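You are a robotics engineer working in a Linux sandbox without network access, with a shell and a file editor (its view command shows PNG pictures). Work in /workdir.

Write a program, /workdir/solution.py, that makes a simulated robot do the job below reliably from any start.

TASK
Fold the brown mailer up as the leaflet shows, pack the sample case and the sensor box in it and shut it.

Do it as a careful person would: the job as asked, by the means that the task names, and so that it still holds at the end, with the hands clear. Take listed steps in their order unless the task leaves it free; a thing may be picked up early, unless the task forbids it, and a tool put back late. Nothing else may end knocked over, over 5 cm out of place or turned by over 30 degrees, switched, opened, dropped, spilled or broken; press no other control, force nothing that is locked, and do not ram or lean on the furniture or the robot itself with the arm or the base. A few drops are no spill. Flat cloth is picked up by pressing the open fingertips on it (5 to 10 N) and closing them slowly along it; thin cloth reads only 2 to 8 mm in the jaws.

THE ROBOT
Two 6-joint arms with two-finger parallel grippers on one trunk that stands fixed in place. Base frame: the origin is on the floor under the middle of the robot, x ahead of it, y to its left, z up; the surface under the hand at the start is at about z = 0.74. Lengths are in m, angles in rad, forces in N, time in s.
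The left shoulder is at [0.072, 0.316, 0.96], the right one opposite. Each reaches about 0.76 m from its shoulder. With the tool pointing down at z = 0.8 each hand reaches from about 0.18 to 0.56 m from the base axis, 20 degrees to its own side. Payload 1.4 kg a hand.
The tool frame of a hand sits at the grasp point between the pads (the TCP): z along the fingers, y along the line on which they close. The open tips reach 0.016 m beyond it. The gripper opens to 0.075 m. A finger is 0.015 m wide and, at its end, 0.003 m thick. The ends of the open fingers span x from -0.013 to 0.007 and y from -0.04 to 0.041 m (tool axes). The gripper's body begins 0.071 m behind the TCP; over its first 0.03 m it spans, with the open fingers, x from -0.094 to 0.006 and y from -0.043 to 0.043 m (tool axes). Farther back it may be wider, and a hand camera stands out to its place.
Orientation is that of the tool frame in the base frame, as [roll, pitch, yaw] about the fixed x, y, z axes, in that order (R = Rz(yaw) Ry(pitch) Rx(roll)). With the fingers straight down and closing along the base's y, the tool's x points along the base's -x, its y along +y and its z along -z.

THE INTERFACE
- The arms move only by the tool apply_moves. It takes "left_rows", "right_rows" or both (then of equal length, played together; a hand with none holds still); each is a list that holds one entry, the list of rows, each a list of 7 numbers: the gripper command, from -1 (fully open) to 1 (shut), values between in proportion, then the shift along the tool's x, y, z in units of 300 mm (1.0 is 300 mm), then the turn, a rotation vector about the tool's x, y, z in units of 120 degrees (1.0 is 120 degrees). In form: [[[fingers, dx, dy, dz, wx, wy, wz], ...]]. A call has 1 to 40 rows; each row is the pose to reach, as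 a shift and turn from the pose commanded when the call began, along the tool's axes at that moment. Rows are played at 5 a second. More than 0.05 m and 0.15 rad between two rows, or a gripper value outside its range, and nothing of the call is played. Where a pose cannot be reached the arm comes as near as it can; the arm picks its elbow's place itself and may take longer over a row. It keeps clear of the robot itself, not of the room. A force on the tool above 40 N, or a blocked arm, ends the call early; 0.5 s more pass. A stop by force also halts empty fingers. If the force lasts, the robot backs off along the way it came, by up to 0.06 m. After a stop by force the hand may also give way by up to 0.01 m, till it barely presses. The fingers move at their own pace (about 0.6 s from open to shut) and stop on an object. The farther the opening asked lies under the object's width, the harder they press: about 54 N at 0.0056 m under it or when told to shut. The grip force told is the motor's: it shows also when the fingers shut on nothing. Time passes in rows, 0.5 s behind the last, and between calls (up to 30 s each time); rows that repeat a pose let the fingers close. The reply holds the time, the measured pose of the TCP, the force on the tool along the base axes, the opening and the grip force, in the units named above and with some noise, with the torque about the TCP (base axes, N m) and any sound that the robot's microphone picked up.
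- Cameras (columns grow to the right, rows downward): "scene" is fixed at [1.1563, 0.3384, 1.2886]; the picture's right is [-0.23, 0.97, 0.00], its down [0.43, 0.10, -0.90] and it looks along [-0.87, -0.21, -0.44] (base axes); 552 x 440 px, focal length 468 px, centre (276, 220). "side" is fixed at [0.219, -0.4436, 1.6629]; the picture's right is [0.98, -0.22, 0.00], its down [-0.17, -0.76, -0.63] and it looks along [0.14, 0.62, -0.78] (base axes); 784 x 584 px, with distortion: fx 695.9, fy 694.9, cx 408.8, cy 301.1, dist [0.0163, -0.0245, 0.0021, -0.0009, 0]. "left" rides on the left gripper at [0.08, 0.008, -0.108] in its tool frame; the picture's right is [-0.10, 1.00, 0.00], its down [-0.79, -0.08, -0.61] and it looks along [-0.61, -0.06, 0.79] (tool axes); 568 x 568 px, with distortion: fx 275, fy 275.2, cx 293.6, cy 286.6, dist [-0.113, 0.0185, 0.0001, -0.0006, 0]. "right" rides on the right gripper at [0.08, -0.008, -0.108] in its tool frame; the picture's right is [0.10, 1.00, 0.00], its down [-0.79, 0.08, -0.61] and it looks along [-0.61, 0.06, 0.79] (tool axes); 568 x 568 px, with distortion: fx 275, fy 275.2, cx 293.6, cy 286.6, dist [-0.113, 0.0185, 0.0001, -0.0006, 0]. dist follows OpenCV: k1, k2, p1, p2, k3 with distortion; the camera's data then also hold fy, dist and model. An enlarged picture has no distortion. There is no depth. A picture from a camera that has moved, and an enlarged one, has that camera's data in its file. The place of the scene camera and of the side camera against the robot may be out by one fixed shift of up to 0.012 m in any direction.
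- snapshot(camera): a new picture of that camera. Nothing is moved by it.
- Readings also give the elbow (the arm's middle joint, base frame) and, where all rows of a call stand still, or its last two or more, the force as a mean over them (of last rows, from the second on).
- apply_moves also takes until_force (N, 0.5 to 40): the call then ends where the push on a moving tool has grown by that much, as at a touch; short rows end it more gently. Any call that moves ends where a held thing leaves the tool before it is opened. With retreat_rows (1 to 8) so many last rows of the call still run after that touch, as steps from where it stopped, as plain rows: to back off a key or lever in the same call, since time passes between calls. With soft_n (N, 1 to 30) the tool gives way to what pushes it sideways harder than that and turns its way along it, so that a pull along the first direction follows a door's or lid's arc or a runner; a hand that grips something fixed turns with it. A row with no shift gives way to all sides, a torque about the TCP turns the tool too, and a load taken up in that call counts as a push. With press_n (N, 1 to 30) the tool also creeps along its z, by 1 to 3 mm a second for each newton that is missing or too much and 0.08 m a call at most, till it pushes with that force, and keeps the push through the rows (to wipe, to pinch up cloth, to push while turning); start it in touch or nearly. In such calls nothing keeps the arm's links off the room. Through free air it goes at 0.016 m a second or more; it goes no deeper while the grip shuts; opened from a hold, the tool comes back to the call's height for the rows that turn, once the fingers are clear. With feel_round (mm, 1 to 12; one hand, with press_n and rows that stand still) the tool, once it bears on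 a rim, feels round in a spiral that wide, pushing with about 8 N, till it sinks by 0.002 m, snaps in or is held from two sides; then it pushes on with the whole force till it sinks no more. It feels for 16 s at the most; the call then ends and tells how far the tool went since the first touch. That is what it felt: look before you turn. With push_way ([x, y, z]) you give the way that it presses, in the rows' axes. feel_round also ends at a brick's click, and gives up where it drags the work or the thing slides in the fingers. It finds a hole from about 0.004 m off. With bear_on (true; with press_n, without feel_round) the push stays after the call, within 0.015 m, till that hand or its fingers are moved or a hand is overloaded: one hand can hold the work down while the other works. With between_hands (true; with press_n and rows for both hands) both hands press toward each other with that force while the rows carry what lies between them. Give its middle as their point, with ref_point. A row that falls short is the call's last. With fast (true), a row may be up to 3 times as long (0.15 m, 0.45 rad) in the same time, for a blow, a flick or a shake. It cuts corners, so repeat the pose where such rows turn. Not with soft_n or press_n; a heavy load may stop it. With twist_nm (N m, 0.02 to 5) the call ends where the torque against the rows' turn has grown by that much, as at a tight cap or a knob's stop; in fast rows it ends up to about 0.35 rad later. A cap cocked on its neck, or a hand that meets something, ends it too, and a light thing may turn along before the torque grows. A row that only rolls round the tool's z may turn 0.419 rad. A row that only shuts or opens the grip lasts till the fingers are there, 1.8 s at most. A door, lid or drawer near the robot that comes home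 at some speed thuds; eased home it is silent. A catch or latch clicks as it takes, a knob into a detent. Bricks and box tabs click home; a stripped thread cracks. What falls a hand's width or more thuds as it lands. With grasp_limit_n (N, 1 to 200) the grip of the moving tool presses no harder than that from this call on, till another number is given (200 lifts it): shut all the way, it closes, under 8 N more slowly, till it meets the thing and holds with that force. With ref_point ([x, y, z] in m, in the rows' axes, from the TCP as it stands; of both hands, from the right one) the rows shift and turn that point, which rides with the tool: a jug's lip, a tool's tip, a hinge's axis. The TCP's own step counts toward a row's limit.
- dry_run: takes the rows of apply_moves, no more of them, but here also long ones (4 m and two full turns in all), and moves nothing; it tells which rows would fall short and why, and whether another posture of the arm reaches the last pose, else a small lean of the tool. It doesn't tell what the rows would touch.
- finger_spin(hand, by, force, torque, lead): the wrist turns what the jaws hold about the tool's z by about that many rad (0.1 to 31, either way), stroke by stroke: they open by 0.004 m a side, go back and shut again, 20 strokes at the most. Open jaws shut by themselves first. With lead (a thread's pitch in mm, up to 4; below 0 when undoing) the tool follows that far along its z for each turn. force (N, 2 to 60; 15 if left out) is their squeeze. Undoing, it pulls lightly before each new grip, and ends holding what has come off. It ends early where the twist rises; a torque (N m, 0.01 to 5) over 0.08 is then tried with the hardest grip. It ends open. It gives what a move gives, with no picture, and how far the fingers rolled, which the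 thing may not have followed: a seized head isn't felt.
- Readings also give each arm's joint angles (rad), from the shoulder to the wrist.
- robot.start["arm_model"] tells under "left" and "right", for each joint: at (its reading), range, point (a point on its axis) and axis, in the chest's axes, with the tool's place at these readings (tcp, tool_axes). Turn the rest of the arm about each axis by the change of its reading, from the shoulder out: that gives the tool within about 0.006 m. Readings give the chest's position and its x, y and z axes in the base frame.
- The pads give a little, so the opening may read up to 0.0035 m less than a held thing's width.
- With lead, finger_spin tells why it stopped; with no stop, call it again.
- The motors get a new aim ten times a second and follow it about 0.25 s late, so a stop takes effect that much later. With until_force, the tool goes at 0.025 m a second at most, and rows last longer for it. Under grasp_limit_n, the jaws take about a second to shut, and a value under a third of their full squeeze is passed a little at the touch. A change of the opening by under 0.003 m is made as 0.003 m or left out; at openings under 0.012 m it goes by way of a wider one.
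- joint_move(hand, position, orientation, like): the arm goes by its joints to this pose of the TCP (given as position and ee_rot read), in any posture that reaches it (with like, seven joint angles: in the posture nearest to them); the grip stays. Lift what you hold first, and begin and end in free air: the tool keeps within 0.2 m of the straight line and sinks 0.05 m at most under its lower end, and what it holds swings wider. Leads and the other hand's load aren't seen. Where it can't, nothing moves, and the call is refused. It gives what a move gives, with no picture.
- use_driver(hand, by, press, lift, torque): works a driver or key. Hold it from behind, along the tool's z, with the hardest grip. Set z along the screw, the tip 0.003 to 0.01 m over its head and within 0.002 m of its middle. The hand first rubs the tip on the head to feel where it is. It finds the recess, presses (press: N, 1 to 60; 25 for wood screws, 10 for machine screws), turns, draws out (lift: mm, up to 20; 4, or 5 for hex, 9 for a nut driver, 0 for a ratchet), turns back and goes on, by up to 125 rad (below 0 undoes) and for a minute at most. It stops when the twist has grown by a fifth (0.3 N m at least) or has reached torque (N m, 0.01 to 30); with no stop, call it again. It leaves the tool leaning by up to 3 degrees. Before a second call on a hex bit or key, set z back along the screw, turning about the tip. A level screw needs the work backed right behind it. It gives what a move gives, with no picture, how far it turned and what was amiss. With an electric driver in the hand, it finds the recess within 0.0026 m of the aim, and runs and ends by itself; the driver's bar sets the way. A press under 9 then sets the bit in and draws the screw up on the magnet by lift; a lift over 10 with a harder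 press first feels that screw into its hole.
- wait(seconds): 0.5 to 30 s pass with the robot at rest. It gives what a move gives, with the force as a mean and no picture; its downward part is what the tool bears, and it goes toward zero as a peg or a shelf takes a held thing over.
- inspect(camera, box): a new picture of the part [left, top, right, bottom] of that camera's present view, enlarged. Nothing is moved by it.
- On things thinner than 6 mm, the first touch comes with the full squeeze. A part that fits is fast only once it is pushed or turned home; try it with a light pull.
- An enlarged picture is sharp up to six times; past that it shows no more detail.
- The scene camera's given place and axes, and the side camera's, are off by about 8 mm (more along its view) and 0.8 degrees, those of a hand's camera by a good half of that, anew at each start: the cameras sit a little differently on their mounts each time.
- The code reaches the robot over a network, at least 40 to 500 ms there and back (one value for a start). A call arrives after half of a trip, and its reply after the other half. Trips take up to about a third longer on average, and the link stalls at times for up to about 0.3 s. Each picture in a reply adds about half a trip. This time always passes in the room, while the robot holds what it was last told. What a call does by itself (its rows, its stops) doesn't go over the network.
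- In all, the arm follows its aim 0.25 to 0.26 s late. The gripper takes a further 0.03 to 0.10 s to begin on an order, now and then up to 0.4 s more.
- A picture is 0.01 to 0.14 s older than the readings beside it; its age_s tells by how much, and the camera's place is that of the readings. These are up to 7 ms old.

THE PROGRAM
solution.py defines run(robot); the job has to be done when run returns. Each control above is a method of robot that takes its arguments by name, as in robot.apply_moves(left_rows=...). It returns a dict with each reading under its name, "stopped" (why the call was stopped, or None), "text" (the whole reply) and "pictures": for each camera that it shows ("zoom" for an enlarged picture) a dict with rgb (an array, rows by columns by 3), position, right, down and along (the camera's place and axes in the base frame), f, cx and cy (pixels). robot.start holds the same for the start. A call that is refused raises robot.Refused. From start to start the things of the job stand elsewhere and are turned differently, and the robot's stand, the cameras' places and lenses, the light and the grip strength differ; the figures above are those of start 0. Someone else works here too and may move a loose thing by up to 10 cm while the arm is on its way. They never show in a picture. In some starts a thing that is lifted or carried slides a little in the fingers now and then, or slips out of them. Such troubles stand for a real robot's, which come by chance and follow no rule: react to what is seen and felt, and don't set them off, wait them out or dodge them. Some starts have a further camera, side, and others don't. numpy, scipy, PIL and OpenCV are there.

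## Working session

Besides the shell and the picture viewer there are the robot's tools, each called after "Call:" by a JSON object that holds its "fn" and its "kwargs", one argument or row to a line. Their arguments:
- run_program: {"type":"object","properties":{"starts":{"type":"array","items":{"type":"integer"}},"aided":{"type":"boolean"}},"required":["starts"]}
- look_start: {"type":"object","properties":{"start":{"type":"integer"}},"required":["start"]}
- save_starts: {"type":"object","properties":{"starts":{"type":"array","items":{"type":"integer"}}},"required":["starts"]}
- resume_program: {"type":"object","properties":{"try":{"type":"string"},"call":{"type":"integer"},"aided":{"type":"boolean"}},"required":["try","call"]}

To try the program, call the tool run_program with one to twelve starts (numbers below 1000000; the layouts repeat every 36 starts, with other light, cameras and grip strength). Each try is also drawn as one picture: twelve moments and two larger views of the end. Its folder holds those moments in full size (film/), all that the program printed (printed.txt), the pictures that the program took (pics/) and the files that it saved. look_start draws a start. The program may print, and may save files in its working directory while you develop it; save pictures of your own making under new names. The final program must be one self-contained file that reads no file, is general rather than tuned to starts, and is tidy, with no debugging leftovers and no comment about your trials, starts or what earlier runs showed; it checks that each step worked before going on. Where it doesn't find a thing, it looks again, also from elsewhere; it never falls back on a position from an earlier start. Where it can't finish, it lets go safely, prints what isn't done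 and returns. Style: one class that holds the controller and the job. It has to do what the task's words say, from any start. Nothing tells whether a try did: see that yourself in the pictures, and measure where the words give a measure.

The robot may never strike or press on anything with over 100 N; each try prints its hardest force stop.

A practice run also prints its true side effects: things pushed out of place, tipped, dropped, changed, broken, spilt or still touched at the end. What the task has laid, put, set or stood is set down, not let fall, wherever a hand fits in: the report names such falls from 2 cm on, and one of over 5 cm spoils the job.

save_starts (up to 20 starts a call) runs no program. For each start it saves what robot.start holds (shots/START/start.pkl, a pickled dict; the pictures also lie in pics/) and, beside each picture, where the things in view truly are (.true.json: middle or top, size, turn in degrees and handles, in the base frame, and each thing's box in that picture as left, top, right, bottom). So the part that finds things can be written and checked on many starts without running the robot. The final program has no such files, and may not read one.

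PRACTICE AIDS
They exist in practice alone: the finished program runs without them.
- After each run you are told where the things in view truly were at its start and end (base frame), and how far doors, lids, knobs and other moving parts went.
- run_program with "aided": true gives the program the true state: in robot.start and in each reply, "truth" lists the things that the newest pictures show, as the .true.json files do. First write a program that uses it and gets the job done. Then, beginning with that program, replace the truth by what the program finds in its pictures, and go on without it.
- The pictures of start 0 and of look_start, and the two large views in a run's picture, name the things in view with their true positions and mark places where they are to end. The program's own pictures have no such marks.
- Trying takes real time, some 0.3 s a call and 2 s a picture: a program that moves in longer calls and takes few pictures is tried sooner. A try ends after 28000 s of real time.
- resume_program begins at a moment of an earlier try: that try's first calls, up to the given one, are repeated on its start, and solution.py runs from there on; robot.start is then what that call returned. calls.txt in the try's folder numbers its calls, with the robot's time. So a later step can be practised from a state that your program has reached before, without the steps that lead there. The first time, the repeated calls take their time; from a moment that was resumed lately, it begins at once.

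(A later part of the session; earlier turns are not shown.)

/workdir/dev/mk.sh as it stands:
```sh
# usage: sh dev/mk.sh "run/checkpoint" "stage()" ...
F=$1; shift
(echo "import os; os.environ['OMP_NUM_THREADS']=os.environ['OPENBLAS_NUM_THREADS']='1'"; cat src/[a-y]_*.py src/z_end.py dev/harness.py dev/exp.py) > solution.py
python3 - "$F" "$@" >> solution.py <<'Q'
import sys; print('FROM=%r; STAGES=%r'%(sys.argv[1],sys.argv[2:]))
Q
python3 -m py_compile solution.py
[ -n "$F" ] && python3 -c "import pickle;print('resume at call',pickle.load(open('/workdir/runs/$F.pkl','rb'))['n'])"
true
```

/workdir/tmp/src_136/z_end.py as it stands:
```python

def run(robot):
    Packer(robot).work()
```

View /workdir/tmp/a.png

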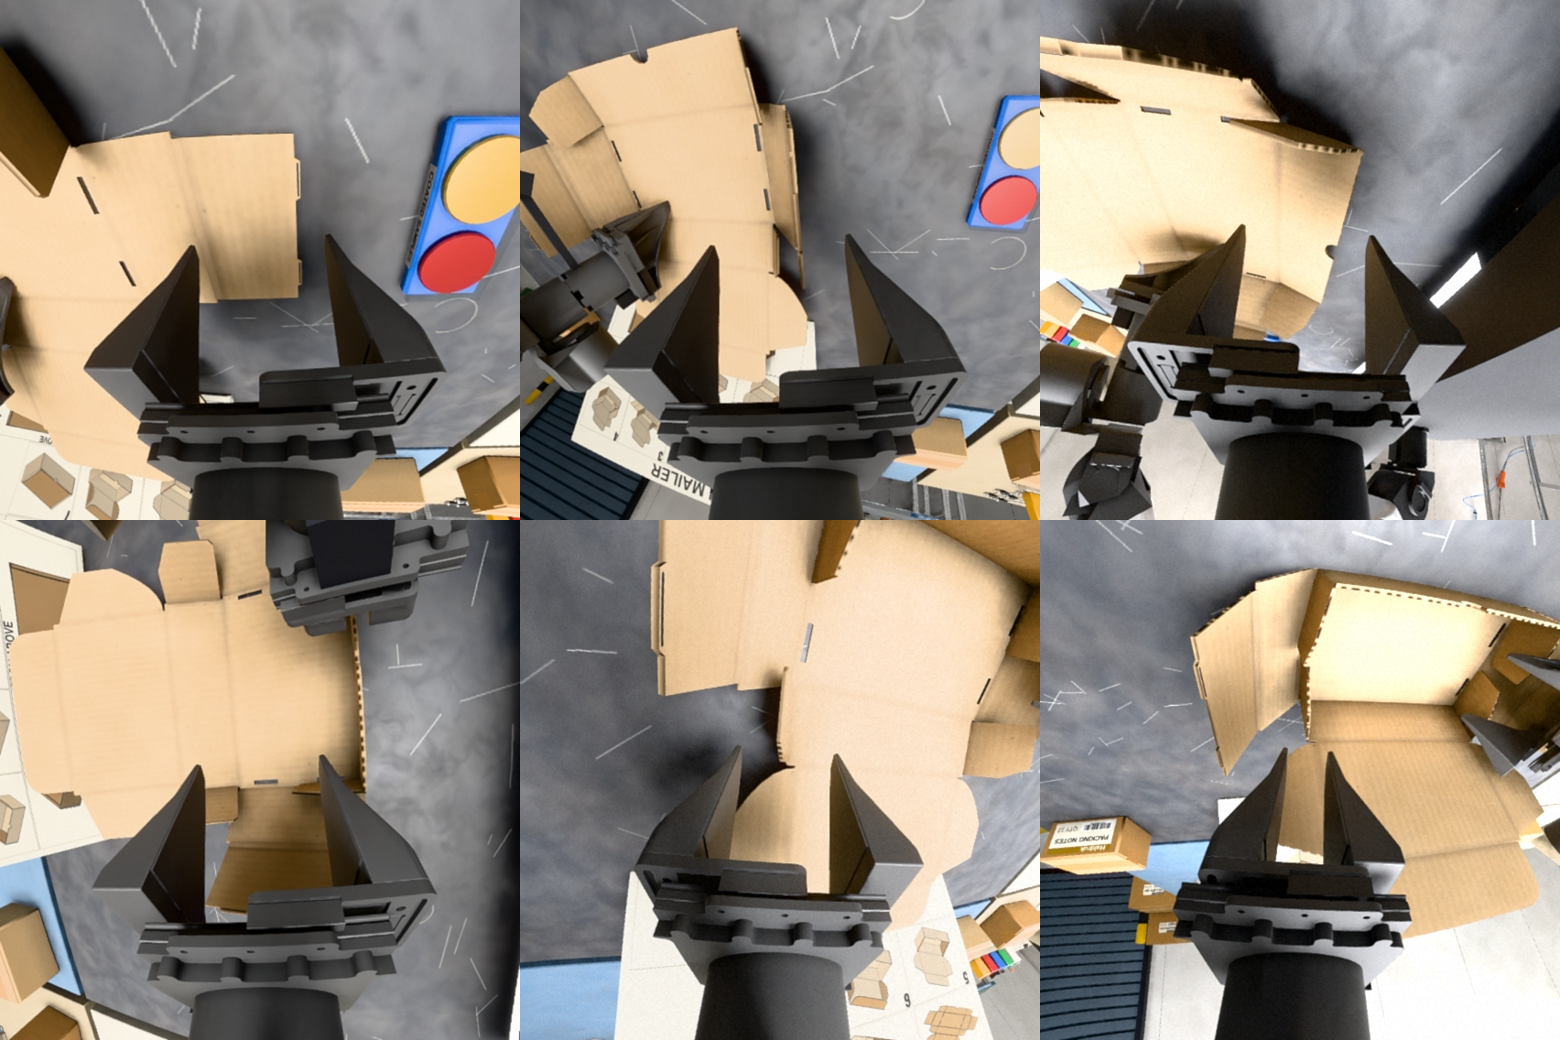

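```bash
cd /workdir && sh dev/mk.sh "" "work()" && cat dev/harness.py && cat dev/sum.sh dev/l.sh
```

```text
# ================= development harness (not part of the final program)
import pickle,os,time,traceback,json
np.set_printoptions(precision=1,suppress=True,linewidth=200)
def hinge_name(n):
    n=n.replace('brown mailer ',''); s=1 if n.startswith('right') else -1
    for k,v in (('tuck flap','flap'),('wing',('wing',s)),('lid','lid'),('front ear',('front ear',s)),('back ear',('back ear',s)),('outer',('outer',s)),('top',('ridge',s)),('inner',('inner',s)),('front wall','front'),('back wall','back')):
        if k in n: return v
def short(n): return n[:5] if isinstance(n,str) else 'rl'[n[1]<0]+''.join(w[0] for w in n[0].split())
def truth_scene(things,scene=None):
    sc=np.full(SCENE_SIZE,np.nan) if scene is None else scene.copy()
    for t in things:
        c=np.array(t.get('centre',[0,0,0]))*1e3
        if t['name']=='brown mailer': sc[:3]=c[0],c[1],t['yaw']
        elif t['name'] in ITEMS: sc[SLOT[t['name']]]=c[0],c[1],t['yaw'],t['foot_top_z'][0]*1e3-TABLE
        elif 'now' in t: sc[SLOT[hinge_name(t['name'])]]=t['now']
    return sc
class Spy:
    def __init__(s,robot,dev): s.robot=robot; s.dev=dev; s.start=robot.start; s.Refused=robot.Refused
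    def __getattr__(s,name):
        def call(**k):
            d=s.dev; d.n+=1; r=getattr(s.robot,name)(**k)
            for l in r['text'].split('\n'):
                if l.startswith(('stopped','heard','left hand','right hand')): d.note('   >',l[:200])
            d.truth=r.get('truth',[])
            return r
        return call
class Dev(Packer):
    def __init__(s,robot):
        s.log=open('log.txt','a'); s.n=0; s.told={}; s.bias=None; s.tell=True
        s.robot=Spy(robot,s)
        if not FROM: Packer.__init__(s,s.robot)
    def note(s,*a): print(s.n,*[round(float(x),2) if isinstance(x,(float,np.floating)) else x for x in a],file=s.log,flush=True)
    def save(s,name):
        d={k:v for k,v in s.__dict__.items() if k not in('robot','log','views','skip')}; d['reply']={k:v for k,v in s.reply.items() if k!='pictures'}
        pickle.dump(d,open(f'{name}.pkl','wb')); s.note('CHECKPOINT',name,'t',s.reply['clock'],'real %.0f'%(time.time()-T0),'cpu %.0f'%time.process_time())
    def shoot(s,h):
        p=Packer.shoot(s,h); p['dev']=d=dict(h=h,n=s.n,reply=dict({k:v for k,v in s.reply.items() if k!='pictures'},truth=s.truth),pic={k:v for k,v in p.items() if k not in('light','tint','card','clear','rgb','white','red','blue','green','hand','stance')},jpg=cv2.imencode('.png',p['rgb'])[1],**{k:pickle.loads(pickle.dumps(getattr(s,k))) for k in('state','cov','sent','push','grey','motors','gap','heading','mount')})
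        os.makedirs('looks',exist_ok=True); pickle.dump(d,open(f'looks/{s.n:04d}.pkl','wb')); return p
    def look(s,h,*g,picture=None,**k):
        picture=picture or s.shoot(h); c0=s.camera(picture); b0=s.box; d=picture['dev']; d.update(state=s.state.copy(),cov=s.cov.copy(),guesses=g,kw=k); s.shot=d['reply']
        seen=Packer.look(s,h,*g,picture=picture,**k); d.update(after=s.state.copy()); pickle.dump(d,open(f'looks/{d["n"]:04d}.pkl','wb'))
        tr=truth_scene(s.shot.get('truth',[])); sc=s.scene; txt=[]
        tip=lambda c,b:carried(np.linalg.inv(b)@c@np.linalg.inv(s.mount[h]),TIP)
        txt.append(f'd{tip(s.camera(picture),s.box)-tip(c0,b0)} box{sc[:3]}')
        if np.isfinite(tr[0]):
            e=sc[:3]-tr[:3]; e[2]=wrapped(e[2]); txt.append(f'e{e}')
        for n in HINGES:
            i=SLOT[n]; bad=abs(sc[i]-tr[i])>3
            if bad or abs(sc[i]-s.told.get(n,0))>2.5: txt.append(f'{short(n)}={sc[i]:.0f}'+(f'!{tr[i]:.0f}' if bad else '')+(f'({seen[n]:.1f})' if seen[n] is not None else '(-)')); s.told[n]=sc[i]
        if abs(sc[-1])>1: txt.append('TILT%.0f'%sc[-1])
        for n in ITEMS:
            i=SLOT[n]
            if sc[i][0]>0 and seen[n] is not None and (np.linalg.norm(sc[i]-s.told.get(n,0))>1.5):
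                e=(sc[i]-tr[i])[:3]; e[2]=wrapped(e[2],180); txt.append(f'{short(n)}{sc[i][:3]}({seen[n]:.1f})'+(f'e{e}' if np.isfinite(e[0]) else '')); s.told[n]=sc[i].copy()
        s.note('look',NAME[h][0],'%.2f'%seen['mailer'],*txt); return seen
    def play(s,rows,options):
        n=len(rows[min(rows)]); worst={}
        for k in range(n):
            A={h:balls(h,inverse(h,rows[h][k][0] if h in rows else s.sent[h]),rows[h][k][1] if h in rows else s.gap[h]) for h in SIDES}
            worst['arms']=min(worst.get('arms',99),from_arm(A[1],A[-1])+4)
            for h in rows: worst['body']=min(worst.get('body',99),from_body(h,A[h])); worst['limit']=min(worst.get('limit',99),1000*leeway(inverse(h,rows[h][k][0]))+1)
        bad={k:round(v) for k,v in worst.items() if v<10}
        if bad: s.note('TIGHT',[NAME[h] for h in rows],bad)
        stack=[f.name for f in traceback.extract_stack()]
        if INJECT and s.faults<INJECT[0] and not {'let_go','find_mailer','survey'}&set(stack) and set(stack)&set(INJECT[2]) and RNG.random()<INJECT[1]:
            s.faults+=1; s.note('INJECTED',[f for f in stack[stack.index('work'):] if f not in('f','attempt','go','move','play','work')] if 'work' in stack else stack[-6:])
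            Packer.play(s,{h:way[:max(1,len(way)//2)] for h,way in rows.items()},options)
            Packer.play(s,{h:[(s.read_pose(h),s.gap[h])]*2 for h in SIDES},{})
            s.adrift=set(); raise RuntimeError('injected')
        try: Packer.play(s,rows,options)
        except RuntimeError:
            for h in rows: s.note('STOP of',n,NAME[h][0],'last',np.degrees(inverse(h,rows[h][-1][0])),'read',np.degrees(s.read_joints(h)),'off',between(s.read_pose(h),rows[h][-1][0])[:3])
            raise
    def route(s,h,goal,gap):
        r=Packer.route(s,h,goal,gap)
        if r[1]>5: s.note('ROUTE lacks',NAME[h],r[1])
        return r
    def aim_anew(s,h): s.note('ANEW',NAME[h],s.lag(h)); Packer.aim_anew(s,h)
    def find_fingertips(s,h,p):
        k=Packer.find_fingertips(s,h,p); s.note('tips',k,s.state[FLAWS[h]][28:31]); return k
    def peek(s,h,tag=''):
        FROM and s.robot.snapshot(camera=NAME[h]); s.rep(h,tag)
    def rep(s,h,tag=''):
        e=s.box[:3,:3].T@(carried(s.tool(h),TIP)-carried(s.aim(h),TIP)); tr=truth_scene(s.truth)
        s.note(tag,NAME[h][0],'err',e,'gap %.1f'%s.read_gap(h),*([f'box{tr[:3]}'] if np.abs(tr[:3]-s.told.get('box',0)).max()>1.5 and not s.told.update(box=tr[:3]) else []),*[f'{short(n)}:{tr[SLOT[n]]:.0f}' for n in HINGES if abs(tr[SLOT[n]]-s.told.get(n,0))>3])
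def _wrap(name):
    def f(s,*a,**k):
        if name in s.skip: return
        s.note('==',name,*a); r=getattr(Packer,name)(s,*a,**k); s.save(f'{name}{s.n}'); return r
    setattr(Dev,name,f)
for _n in 'survey clear_away crease crease_blank stand_walls latch fold_tray pack crease_flap fold_wings lower_lid tuck'.split(): _wrap(_n)
def _mishap(s,e): s.note('MISHAP',e,[f.name for f in traceback.extract_tb(e.__traceback__)][1:]); s.save(f'mishap{s.n}')
Dev.mishap=_mishap; Dev.skip=(); Dev.faults=0; RNG=np.random.default_rng(); INJECT=None
def upgraded(d):
    if 'joints' in d: d['motors']=d.pop('joints')
    if len(d['state'])<SCENE.stop: d['state']=np.r_[d['state'],0]; d['cov']=np.pad(d['cov'],(0,1)); d['cov'][-1,-1]=1e-4
    return d
def _rest(s,k): s.skip='survey clear_away crease_blank fold_tray pack'.split()[:k]; s.work()
Dev.go_on=_rest
T0=time.time()
def run(robot):
    cv2.setNumThreads(1)
    b=Dev(robot)
    if FROM: b.trim={s:np.zeros(3) for s in SIDES}; b.locked=set(); b.lid_down=False; b.load=None; b.caution=4; b.__dict__.update(upgraded(pickle.load(open('/workdir/runs/'+FROM+'.pkl','rb'))))
    try:
        for st in STAGES:
            b.note('==',st); eval('b.'+st); b.save(''.join(c for c in st if c.isalnum() or c in '-_'))
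    except Exception:
        b.note(traceback.format_exc()[-900:]); print(traceback.format_exc()[-300:])
# usage: sh dev/sum.sh RUN  -> one-screen summary
for d in runs/$1_*; do echo "## ${d#*_start} $(grep CHECKPOINT $d/log.txt | tail -1 | cut -d' ' -f3-)"; grep -E "MISHAP|ROUTE|INJECTED|STOPPED|stopped|out of reach|Error|near |shove|^[0-9]+ depth${2:+|$2}" $d/log.txt | sed -E "s/\[ +/[/g; s/  +/ /g; s/'//g; s/\[(attempt, )?f, /[/" | cut -c1-${W:-140} | head -${H:-8}; done
# usage: sh dev/l.sh RUN:START from to [grep -v]
d=runs/$(echo $1 | sed 's/:/_start/'); awk -v a=$2 -v b=$3 '$1+0>=a && $1+0<=b' $d/log.txt | grep -Ev "CHECK|File|~~${4:+|$4}" | sed -E 's/\[ +/[/g; s/ +\]/]/g; s/  +/ /g; s/\. / /g; s/\.\]/]/g; s/ look / /; s/ gap 7[45][.0-9]*//' | cut -c1-${W:-125}
```

Call:
{"fn": "run_program", "kwargs": {
  "starts": [1068,1104],
  "aided": true
}}

```text
start 1068: the program ran to its end; ended at 970 s after 409 calls; force stops 0; side effects: none; picture: runs/137_start1068/film.png
truly, at the start (base frame, m): brown mailer middle [0.375, -0.133, 0.741], turned 33.0 degrees; sample case middle [0.352, 0.318, 0.749], turned -15.0 degrees; brown mailer inside top [0.373, -0.129, 0.743], turned 33.0 degrees; sensor box middle [0.329, -0.409, 0.75], turned 6.0 degrees; brown mailer lid middle [0.268, 0.032, 0.741], turned to 0.0 degrees (shut 90.0, open 0.0); brown mailer tuck flap middle [0.217, 0.111, 0.741], turned to -0.0 degrees (shut 90.0, open 0.0); brown mailer right lid wing middle [0.369, 0.099, 0.741], turned to 0.0 degrees (shut 90.0, open 0.0); brown mailer back wall middle [0.321, -0.049, 0.741], turned to -0.0 degrees (shut 90.0, open 0.0); brown mailer left lid wing middle [0.165, -0.033, 0.741], turned to 0.0 degrees (shut 90.0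, open 0.0); brown mailer left outer wall middle [0.256, -0.209, 0.741], turned to 0.0 degrees (shut 90.0, open 0.0); brown mailer right back ear middle [0.435, 0.023, 0.741], turned to 0.0 degrees (shut 90.0, open 0.0); brown mailer left wall top middle [0.226, -0.229, 0.741], turned to 0.0 degrees (shut 90.0, open 0.0); brown mailer left back ear middle [0.208, -0.124, 0.741], turned to 0.0 degrees (shut 90.0, open 0.0); brown mailer left inner wall middle [0.197, -0.248, 0.741], turned to 0.0 degrees (shut 90.0, open 0.0); brown mailer left front ear middle [0.315, -0.288, 0.741], turned to -0.0 degrees (shut 90.0, open 0.0); brown mailer front wall middle [0.429, -0.216, 0.741], turned to 0.0 degrees (shut 90.0, open 0.0)
truly, at the end (base frame, m): brown mailer middle [0.398, -0.003, 0.741], turned -88.0 degrees; sample case middle [0.383, -0.011, 0.752], turned -86.0 degrees; brown mailer inside top [0.402, -0.003, 0.743], turned -88.0 degrees; sensor box middle [0.437, -0.011, 0.753], turned 93.0 degrees; brown mailer right wall top middle [0.403, -0.108, 0.806], turned to 93.2 degrees (shut 90.0, open 0.0); brown mailer left wall top middle [0.394, 0.102, 0.806], turned to 92.9 degrees (shut 90.0, open 0.0); brown mailer right outer wall middle [0.403, -0.111, 0.774], turned to 89.6 degrees (shut 90.0, open 0.0); brown mailer right front ear middle [0.366, -0.11, 0.773], turned to 89.6 degrees (shut 90.0, open 0.0); brown mailer left outer wall middle [0.394, 0.105, 0.774], turned to 89.6 degrees (shut 90.0, open 0.0); brown mailer right lid wing middle [0.402, -0.1, 0.78], turned to 89.1 degrees (shut 90.0, open 0.0); brown mailer right inner wall middle [0.403, -0.104, 0.774], turned to 86.2 degrees (shut 90.0, open 0.0); brown mailer left lid wing middle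 [0.394, 0.094, 0.78], turned to 89.1 degrees (shut 90.0, open 0.0); brown mailer left front ear middle [0.357, 0.1, 0.773], turned to 89.6 degrees (shut 90.0, open 0.0); brown mailer left inner wall middle [0.394, 0.098, 0.774], turned to 86.5 degrees (shut 90.0, open 0.0); brown mailer left back ear middle [0.43, 0.103, 0.772], turned to 89.6 degrees (shut 90.0, open 0.0); brown mailer right back ear middle [0.439, -0.107, 0.772], turned to 89.6 degrees (shut 90.0, open 0.0)
truly, parts that move: brown mailer lid turns from 90 (shut) to 0 (open) degrees: 0 at the start, -0.9 to 90.9 on the way, 90.9 at the end; brown mailer tuck flap turns from 90 (shut) to 0 (open) degrees: -0 at the start, -0 to 128.3 on the way, 88.8 at the end; brown mailer right lid wing turns from 90 (shut) to 0 (open) degrees: 0 at the start, 0 to 92.7 on the way, 89.1 at the end; brown mailer back wall turns from 90 (shut) to 0 (open) degrees: -0 at the start, -0.5 to 92 on the way, 91.2 at the end; brown mailer left lid wing turns from 90 (shut) to 0 (open) degrees: 0 at the start, -0.4 to 94.7 on the way, 89.1 at the end; brown mailer left outer wall turns from 90 (shut) to 0 (open) degrees: 0 at the start, 0 to 106.8 on the way, 89.6 at the end; brown mailer right back ear turns from 90 (shut) to 0 (open) degrees: 0 at the start, 0 to 132.3 on the way, 89.6 at the end; brown mailer left wall top turns from 90 (shut) to 0 (open) degrees: 0 at the start, 0 to 98.2 on the way, 92.9 at the end
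The mailer is folded, packed and shut.

start 1104: the program ran to its end; ended at 959 s after 415 calls; force stops 0; side effects: none; picture: runs/137_start1104/film.png
truly, at the start (base frame, m): brown mailer middle [0.375, -0.133, 0.741], turned 33.0 degrees; sample case middle [0.352, 0.318, 0.749], turned -15.0 degrees; brown mailer inside top [0.373, -0.129, 0.743], turned 33.0 degrees; sensor box middle [0.329, -0.409, 0.75], turned 6.0 degrees; brown mailer left front ear middle [0.315, -0.288, 0.741], turned to -0.0 degrees (shut 90.0, open 0.0); brown mailer left outer wall middle [0.256, -0.209, 0.741], turned to 0.0 degrees (shut 90.0, open 0.0); brown mailer left wall top middle [0.226, -0.229, 0.741], turned to 0.0 degrees (shut 90.0, open 0.0); brown mailer front wall middle [0.429, -0.216, 0.741], turned to 0.0 degrees (shut 90.0, open 0.0); brown mailer left inner wall middle [0.197, -0.248, 0.741], turned to 0.0 degrees (shut 90.0, open 0.0); brown mailer left back ear middle [0.208, -0.124, 0.741], turned to 0.0 degrees (shut 90.0, open 0.0); brown mailer back wall middle [0.321, -0.049, 0.741], turned to -0.0 degrees (shut 90.0, open 0.0); brown mailer right front ear middle [0.541, -0.141, 0.741], turned to -0.0 degrees (shut 90.0, open 0.0); brown mailer right outer wall middle [0.493, -0.056, 0.741], turned to 0.0 degrees (shut 90.0, open 0.0); brown mailer tuck flap middle [0.217, 0.111, 0.741], turned to -0.0 degrees (shut 90.0, open 0.0); brown mailer left lid wing middle [0.165, -0.033, 0.741], turned to 0.0 degrees (shut 90.0, open 0.0); brown mailer right lid wing middle [0.369, 0.099, 0.741], turned to 0.0 degrees (shut 90.0, open 0.0)
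truly, at the end (base frame, m): brown mailer middle [0.397, -0.003, 0.741], turned -86.0 degrees; sample case middle [0.384, -0.008, 0.752], turned -85.0 degrees; brown mailer inside top [0.401, -0.002, 0.743], turned -86.0 degrees; sensor box middle [0.436, -0.01, 0.753], turned 95.0 degrees; brown mailer right wall top middle [0.404, -0.108, 0.806], turned to 93.1 degrees (shut 90.0, open 0.0); brown mailer left wall top middle [0.39, 0.102, 0.806], turned to 92.9 degrees (shut 90.0, open 0.0); brown mailer right outer wall middle [0.404, -0.111, 0.774], turned to 89.6 degrees (shut 90.0, open 0.0); brown mailer right front ear middle [0.367, -0.11, 0.773], turned to 89.6 degrees (shut 90.0, open 0.0); brown mailer left outer wall middle [0.39, 0.106, 0.774], turned to 89.6 degrees (shut 90.0, open 0.0); brown mailer right lid wing middle [0.403, -0.1, 0.78], turned to 89.1 degrees (shut 90.0, open 0.0); brown mailer left lid wing middle [0.391, 0.094, 0.78], turned to 89.1 degrees (shut 90.0, open 0.0); brown mailer right inner wall middle [0.404, -0.104, 0.774], turned to 86.3 degrees (shut 90.0, open 0.0); brown mailer left inner wall middle [0.391, 0.098, 0.774], turned to 86.5 degrees (shut 90.0, open 0.0); brown mailer left front ear middle [0.354, 0.1, 0.773], turned to 89.6 degrees (shut 90.0, open 0.0); brown mailer left back ear middle [0.426, 0.104, 0.772], turned to 89.6 degrees (shut 90.0, open 0.0); brown mailer right back ear middle [0.44, -0.105, 0.772], turned to 89.6 degrees (shut 90.0, open 0.0)
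truly, parts that move: brown mailer left front ear turns from 90 (shut) to 0 (open) degrees: -0 at the start, -0 to 132 on the way, 89.6 at the end; brown mailer left outer wall turns from 90 (shut) to 0 (open) degrees: 0 at the start, 0 to 107.2 on the way, 89.6 at the end; brown mailer left wall top turns from 90 (shut) to 0 (open) degrees: 0 at the start, 0 to 98.2 on the way, 92.9 at the end; brown mailer front wall turns from 90 (shut) to 0 (open) degrees: 0 at the start, 0 to 92 on the way, 89.2 at the end; brown mailer left inner wall turns from 90 (shut) to 0 (open) degrees: 0 at the start, 0 to 109.9 on the way, 86.5 at the end; brown mailer left back ear turns from 90 (shut) to 0 (open) degrees: 0 at the start, 0 to 131.8 on the way, 89.6 at the end; brown mailer back wall turns from 90 (shut) to 0 (open) degrees: -0 at the start, -0 to 91.2 on the way, 91.2 at the end; brown mailer right front ear turns from 90 (shut) to 0 (open) degrees: -0 at the start, -0 to 133.5 on the way, 89.6 at the end
The mailer is folded, packed and shut.
```

```bash
cd /workdir && sh dev/sum.sh 137 && grep -n "== stand_walls" runs/137_start1068/log.txt && n=$(grep "== stand_walls" runs/137_start1068/log.txt | head -1 | cut -d' ' -f1) && W=170 sh dev/l.sh 137:1068 $((n-45)) $((n+48))
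```

```text
## 1068 work t 968.0 real 1106 cpu 64
34 depth 648.0
## 1104 work t 957.3 real 1097 cpu 60
35 depth 648.0
119:207 == stand_walls
162 pinch r err [1.4 -2.7 -3.5] gap 2.2 box[379 5 -89] rfe:80
163 top r err [-3.9 -2.4 1.7] gap 2.2 box[392 7 -88] front:41 rfe:71 rbe:63
169 r 0.81 d[6.6 -11 -0.1] box[393 7.1 -88.5] e[0 0.1 -0.5] front=17(1.0) rbe=63(0.6)
169 == crease ('outer', 1)
172 l 0.83 d[-0.5 1.3 -0.3] box[392 6.7 -88.4] e[-1 -0.3 -0.4] rfe=72!68(0.8) rbe=66!63(0.9)
177 r 0.67 d[0.4 3.7 -0.1] box[391.6 7.1 -89.3] e[0.6 -0.9 -0.3] rfe=68(0.8) rbe=66!63(-) lbe=67!64(-)
179 ease r err [-0.7 -2.6 1] rbe:63 lbe:64
180 lift r err [-0.6 -2.8 -3.6] rbe:63 lbe:64
181 bend r err [1.7 -2.5 -3.1] rbe:63 rr:8 ri:8 lbe:64
182 pried r err [3.5 -3.6 -2.6] rbe:63 rr:18 ri:28 lbe:64
183 set r err [0.5 -4.9 -1.5] rbe:63 ri:8 lbe:64
184 swept r err [3.7 -2.5 -2.5] rfe:111 rbe:112 ro:110 rr:12 ri:18 lbe:64
186 r 0.63 d[-0.3 0.5 -0.1] box[390.7 6.9 -89.1] e[-0.3 -1.1 -0.1] ro=55(0.4) rr=5(0.0) ri=12(0.7) lbe=68!64(-)
186 == crease ('outer', -1)
191 r 0.68 d[0.3 1.1 0.2] box[390.1 7.1 -89.1] e[-0.9 0.1 -0.1]
196 l 0.92 d[2 0.2 -0.4] box[388.3 8.9 -89.3] e[-2.7 1.9 -0.3]
198 ease l err [0.8 -1.6 2.3] lbe:65
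199 lift l err [0.6 -2.4 -1.5] lbe:65
200 bend l err [-2.3 -2 -3.1] lbe:65 lr:7 li:7
201 pried l err [-1.8 -2.4 -2.9] lbe:65 lr:18 li:31
202 set l err [-0.5 -5.6 -0.9] lbe:65 li:14
203 swept l err [-3.2 -1.3 0.7] lfe:107 lbe:108 lo:107 lr:11 li:26
205 l 0.83 d[-1 -0.7 -0.3] box[389 8.2 -89.3] e[-2 1.2 -0.3] lbe=63(0.9) lo=51(0.8) lr=8!5(0.9) li=14(0.8)
207 == stand_walls
208 VIA right [7, 6, 5, 9, 12, 0]
213 r 0.62 d[1.2 -1.7 -0] box[390.3 9.1 -89.3] e[-0.7 2.1 -0.3] lr=8!5(-)
216 swept r err [1.4 -12.3 -3.9] front:33 lr:5
217 swept r err [0.2 -1.3 0.6] front:64 ro:51 lr:5
218 pinch r err [1.7 6.6 3.2] gap 2.4 box[397 7 -86] front:63 back:23 ro:46 lo:45 lr:4
219 up r err [-1.3 7.4 4.7] gap 2.4 front:90 back:23 rfe:87 ro:46 lfe:86 lo:45 lr:4
223 hauled r err [-3.4 15.6 6.4] gap 2.4 box[382 -2 -89] front:92 rfe:88 ro:46 lfe:88 lo:45 lr:4
226 hauled r err [0.3 -1.3 5.8] gap 2.4 box[366 -8 -89] front:92 rfe:88 ro:46 lfe:88 lo:45 lr:4
228 l 0.74 d[-7.6 1.8 -0.2] box[363.7 -7.5 -89.6] e[-2.3 0.5 -0.6] front=93(0.8) rfe=84!88(-) ro=50!46(-) lfe=85!88(-) lo=47(0.6) lr=8!4(-)
228 TIGHT ['left'] {'limit': 9}
230 over l err [-0.3 -3.3 -4.1] gap 68.3 rfe:88 ro:46 lfe:88 lo:34 lr:3
235 press l err [2.2 0.1 5.8] gap 67.8 rfe:88 ro:46 lfe:89 lo:32 lr:3
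239 r 0.65 d[0.6 -1.9 0] box[365.8 -6.7 -89.7] e[-0.2 1.3 -0.7] rfe=89(0.7) rbe=64!67(0.4) ro=44(0.5) lfe=85!88(-) lo=47!32(0.8) lr=8!3(-)
241 pinch r err [0.1 -1.6 -3.1] gap 1.9 rbe:75 lfe:88 lo:32 lr:3
242 top r err [3.6 -3 -2.8] gap 1.9 box[361 -10 -91] rbe:90 lfe:88 lbe:86 lo:32 lr:3
243 both l err [2.3 -5.9 0.7] gap 68.3 rbe:90 lbe:92 lo:34 lr:3
247 r 0.85 d[-2.6 7.5 0.1] box[363.3 -9.5 -92] e[2.3 0.5 -1] front=86(1.0) back=90(0.9) rfe=83(0.8) rbe=87(1.0) lbe=91(0.8) lo=48!35(0.8) lr=8!3(-)
247 == latch 1
249 r 0.86 d[0.6 -0.4 -0.1] box[363.7 -8.9 -92.1] e[2.7 1.1 -1.1] lo=49!35(-) lr=8!3(-)
252 upright r err [8.3 -4.5 -6.5] gap 50.8 rfe:90 rbe:90 ro:90 rr:20 ri:21 lo:34 lr:3
253 level r err [-0.5 -4.3 -3.5] gap 51.0 rfe:90 rbe:90 ro:90 rr:72 ri:22 lo:34 lr:3
254 TIGHT ['right'] {'body': 8}
255 ridge r err [-0.6 -6.3 -5.5] gap 51.8 rfe:90 rbe:90 ro:90 rr:98 ri:24 lo:34 lr:3
```

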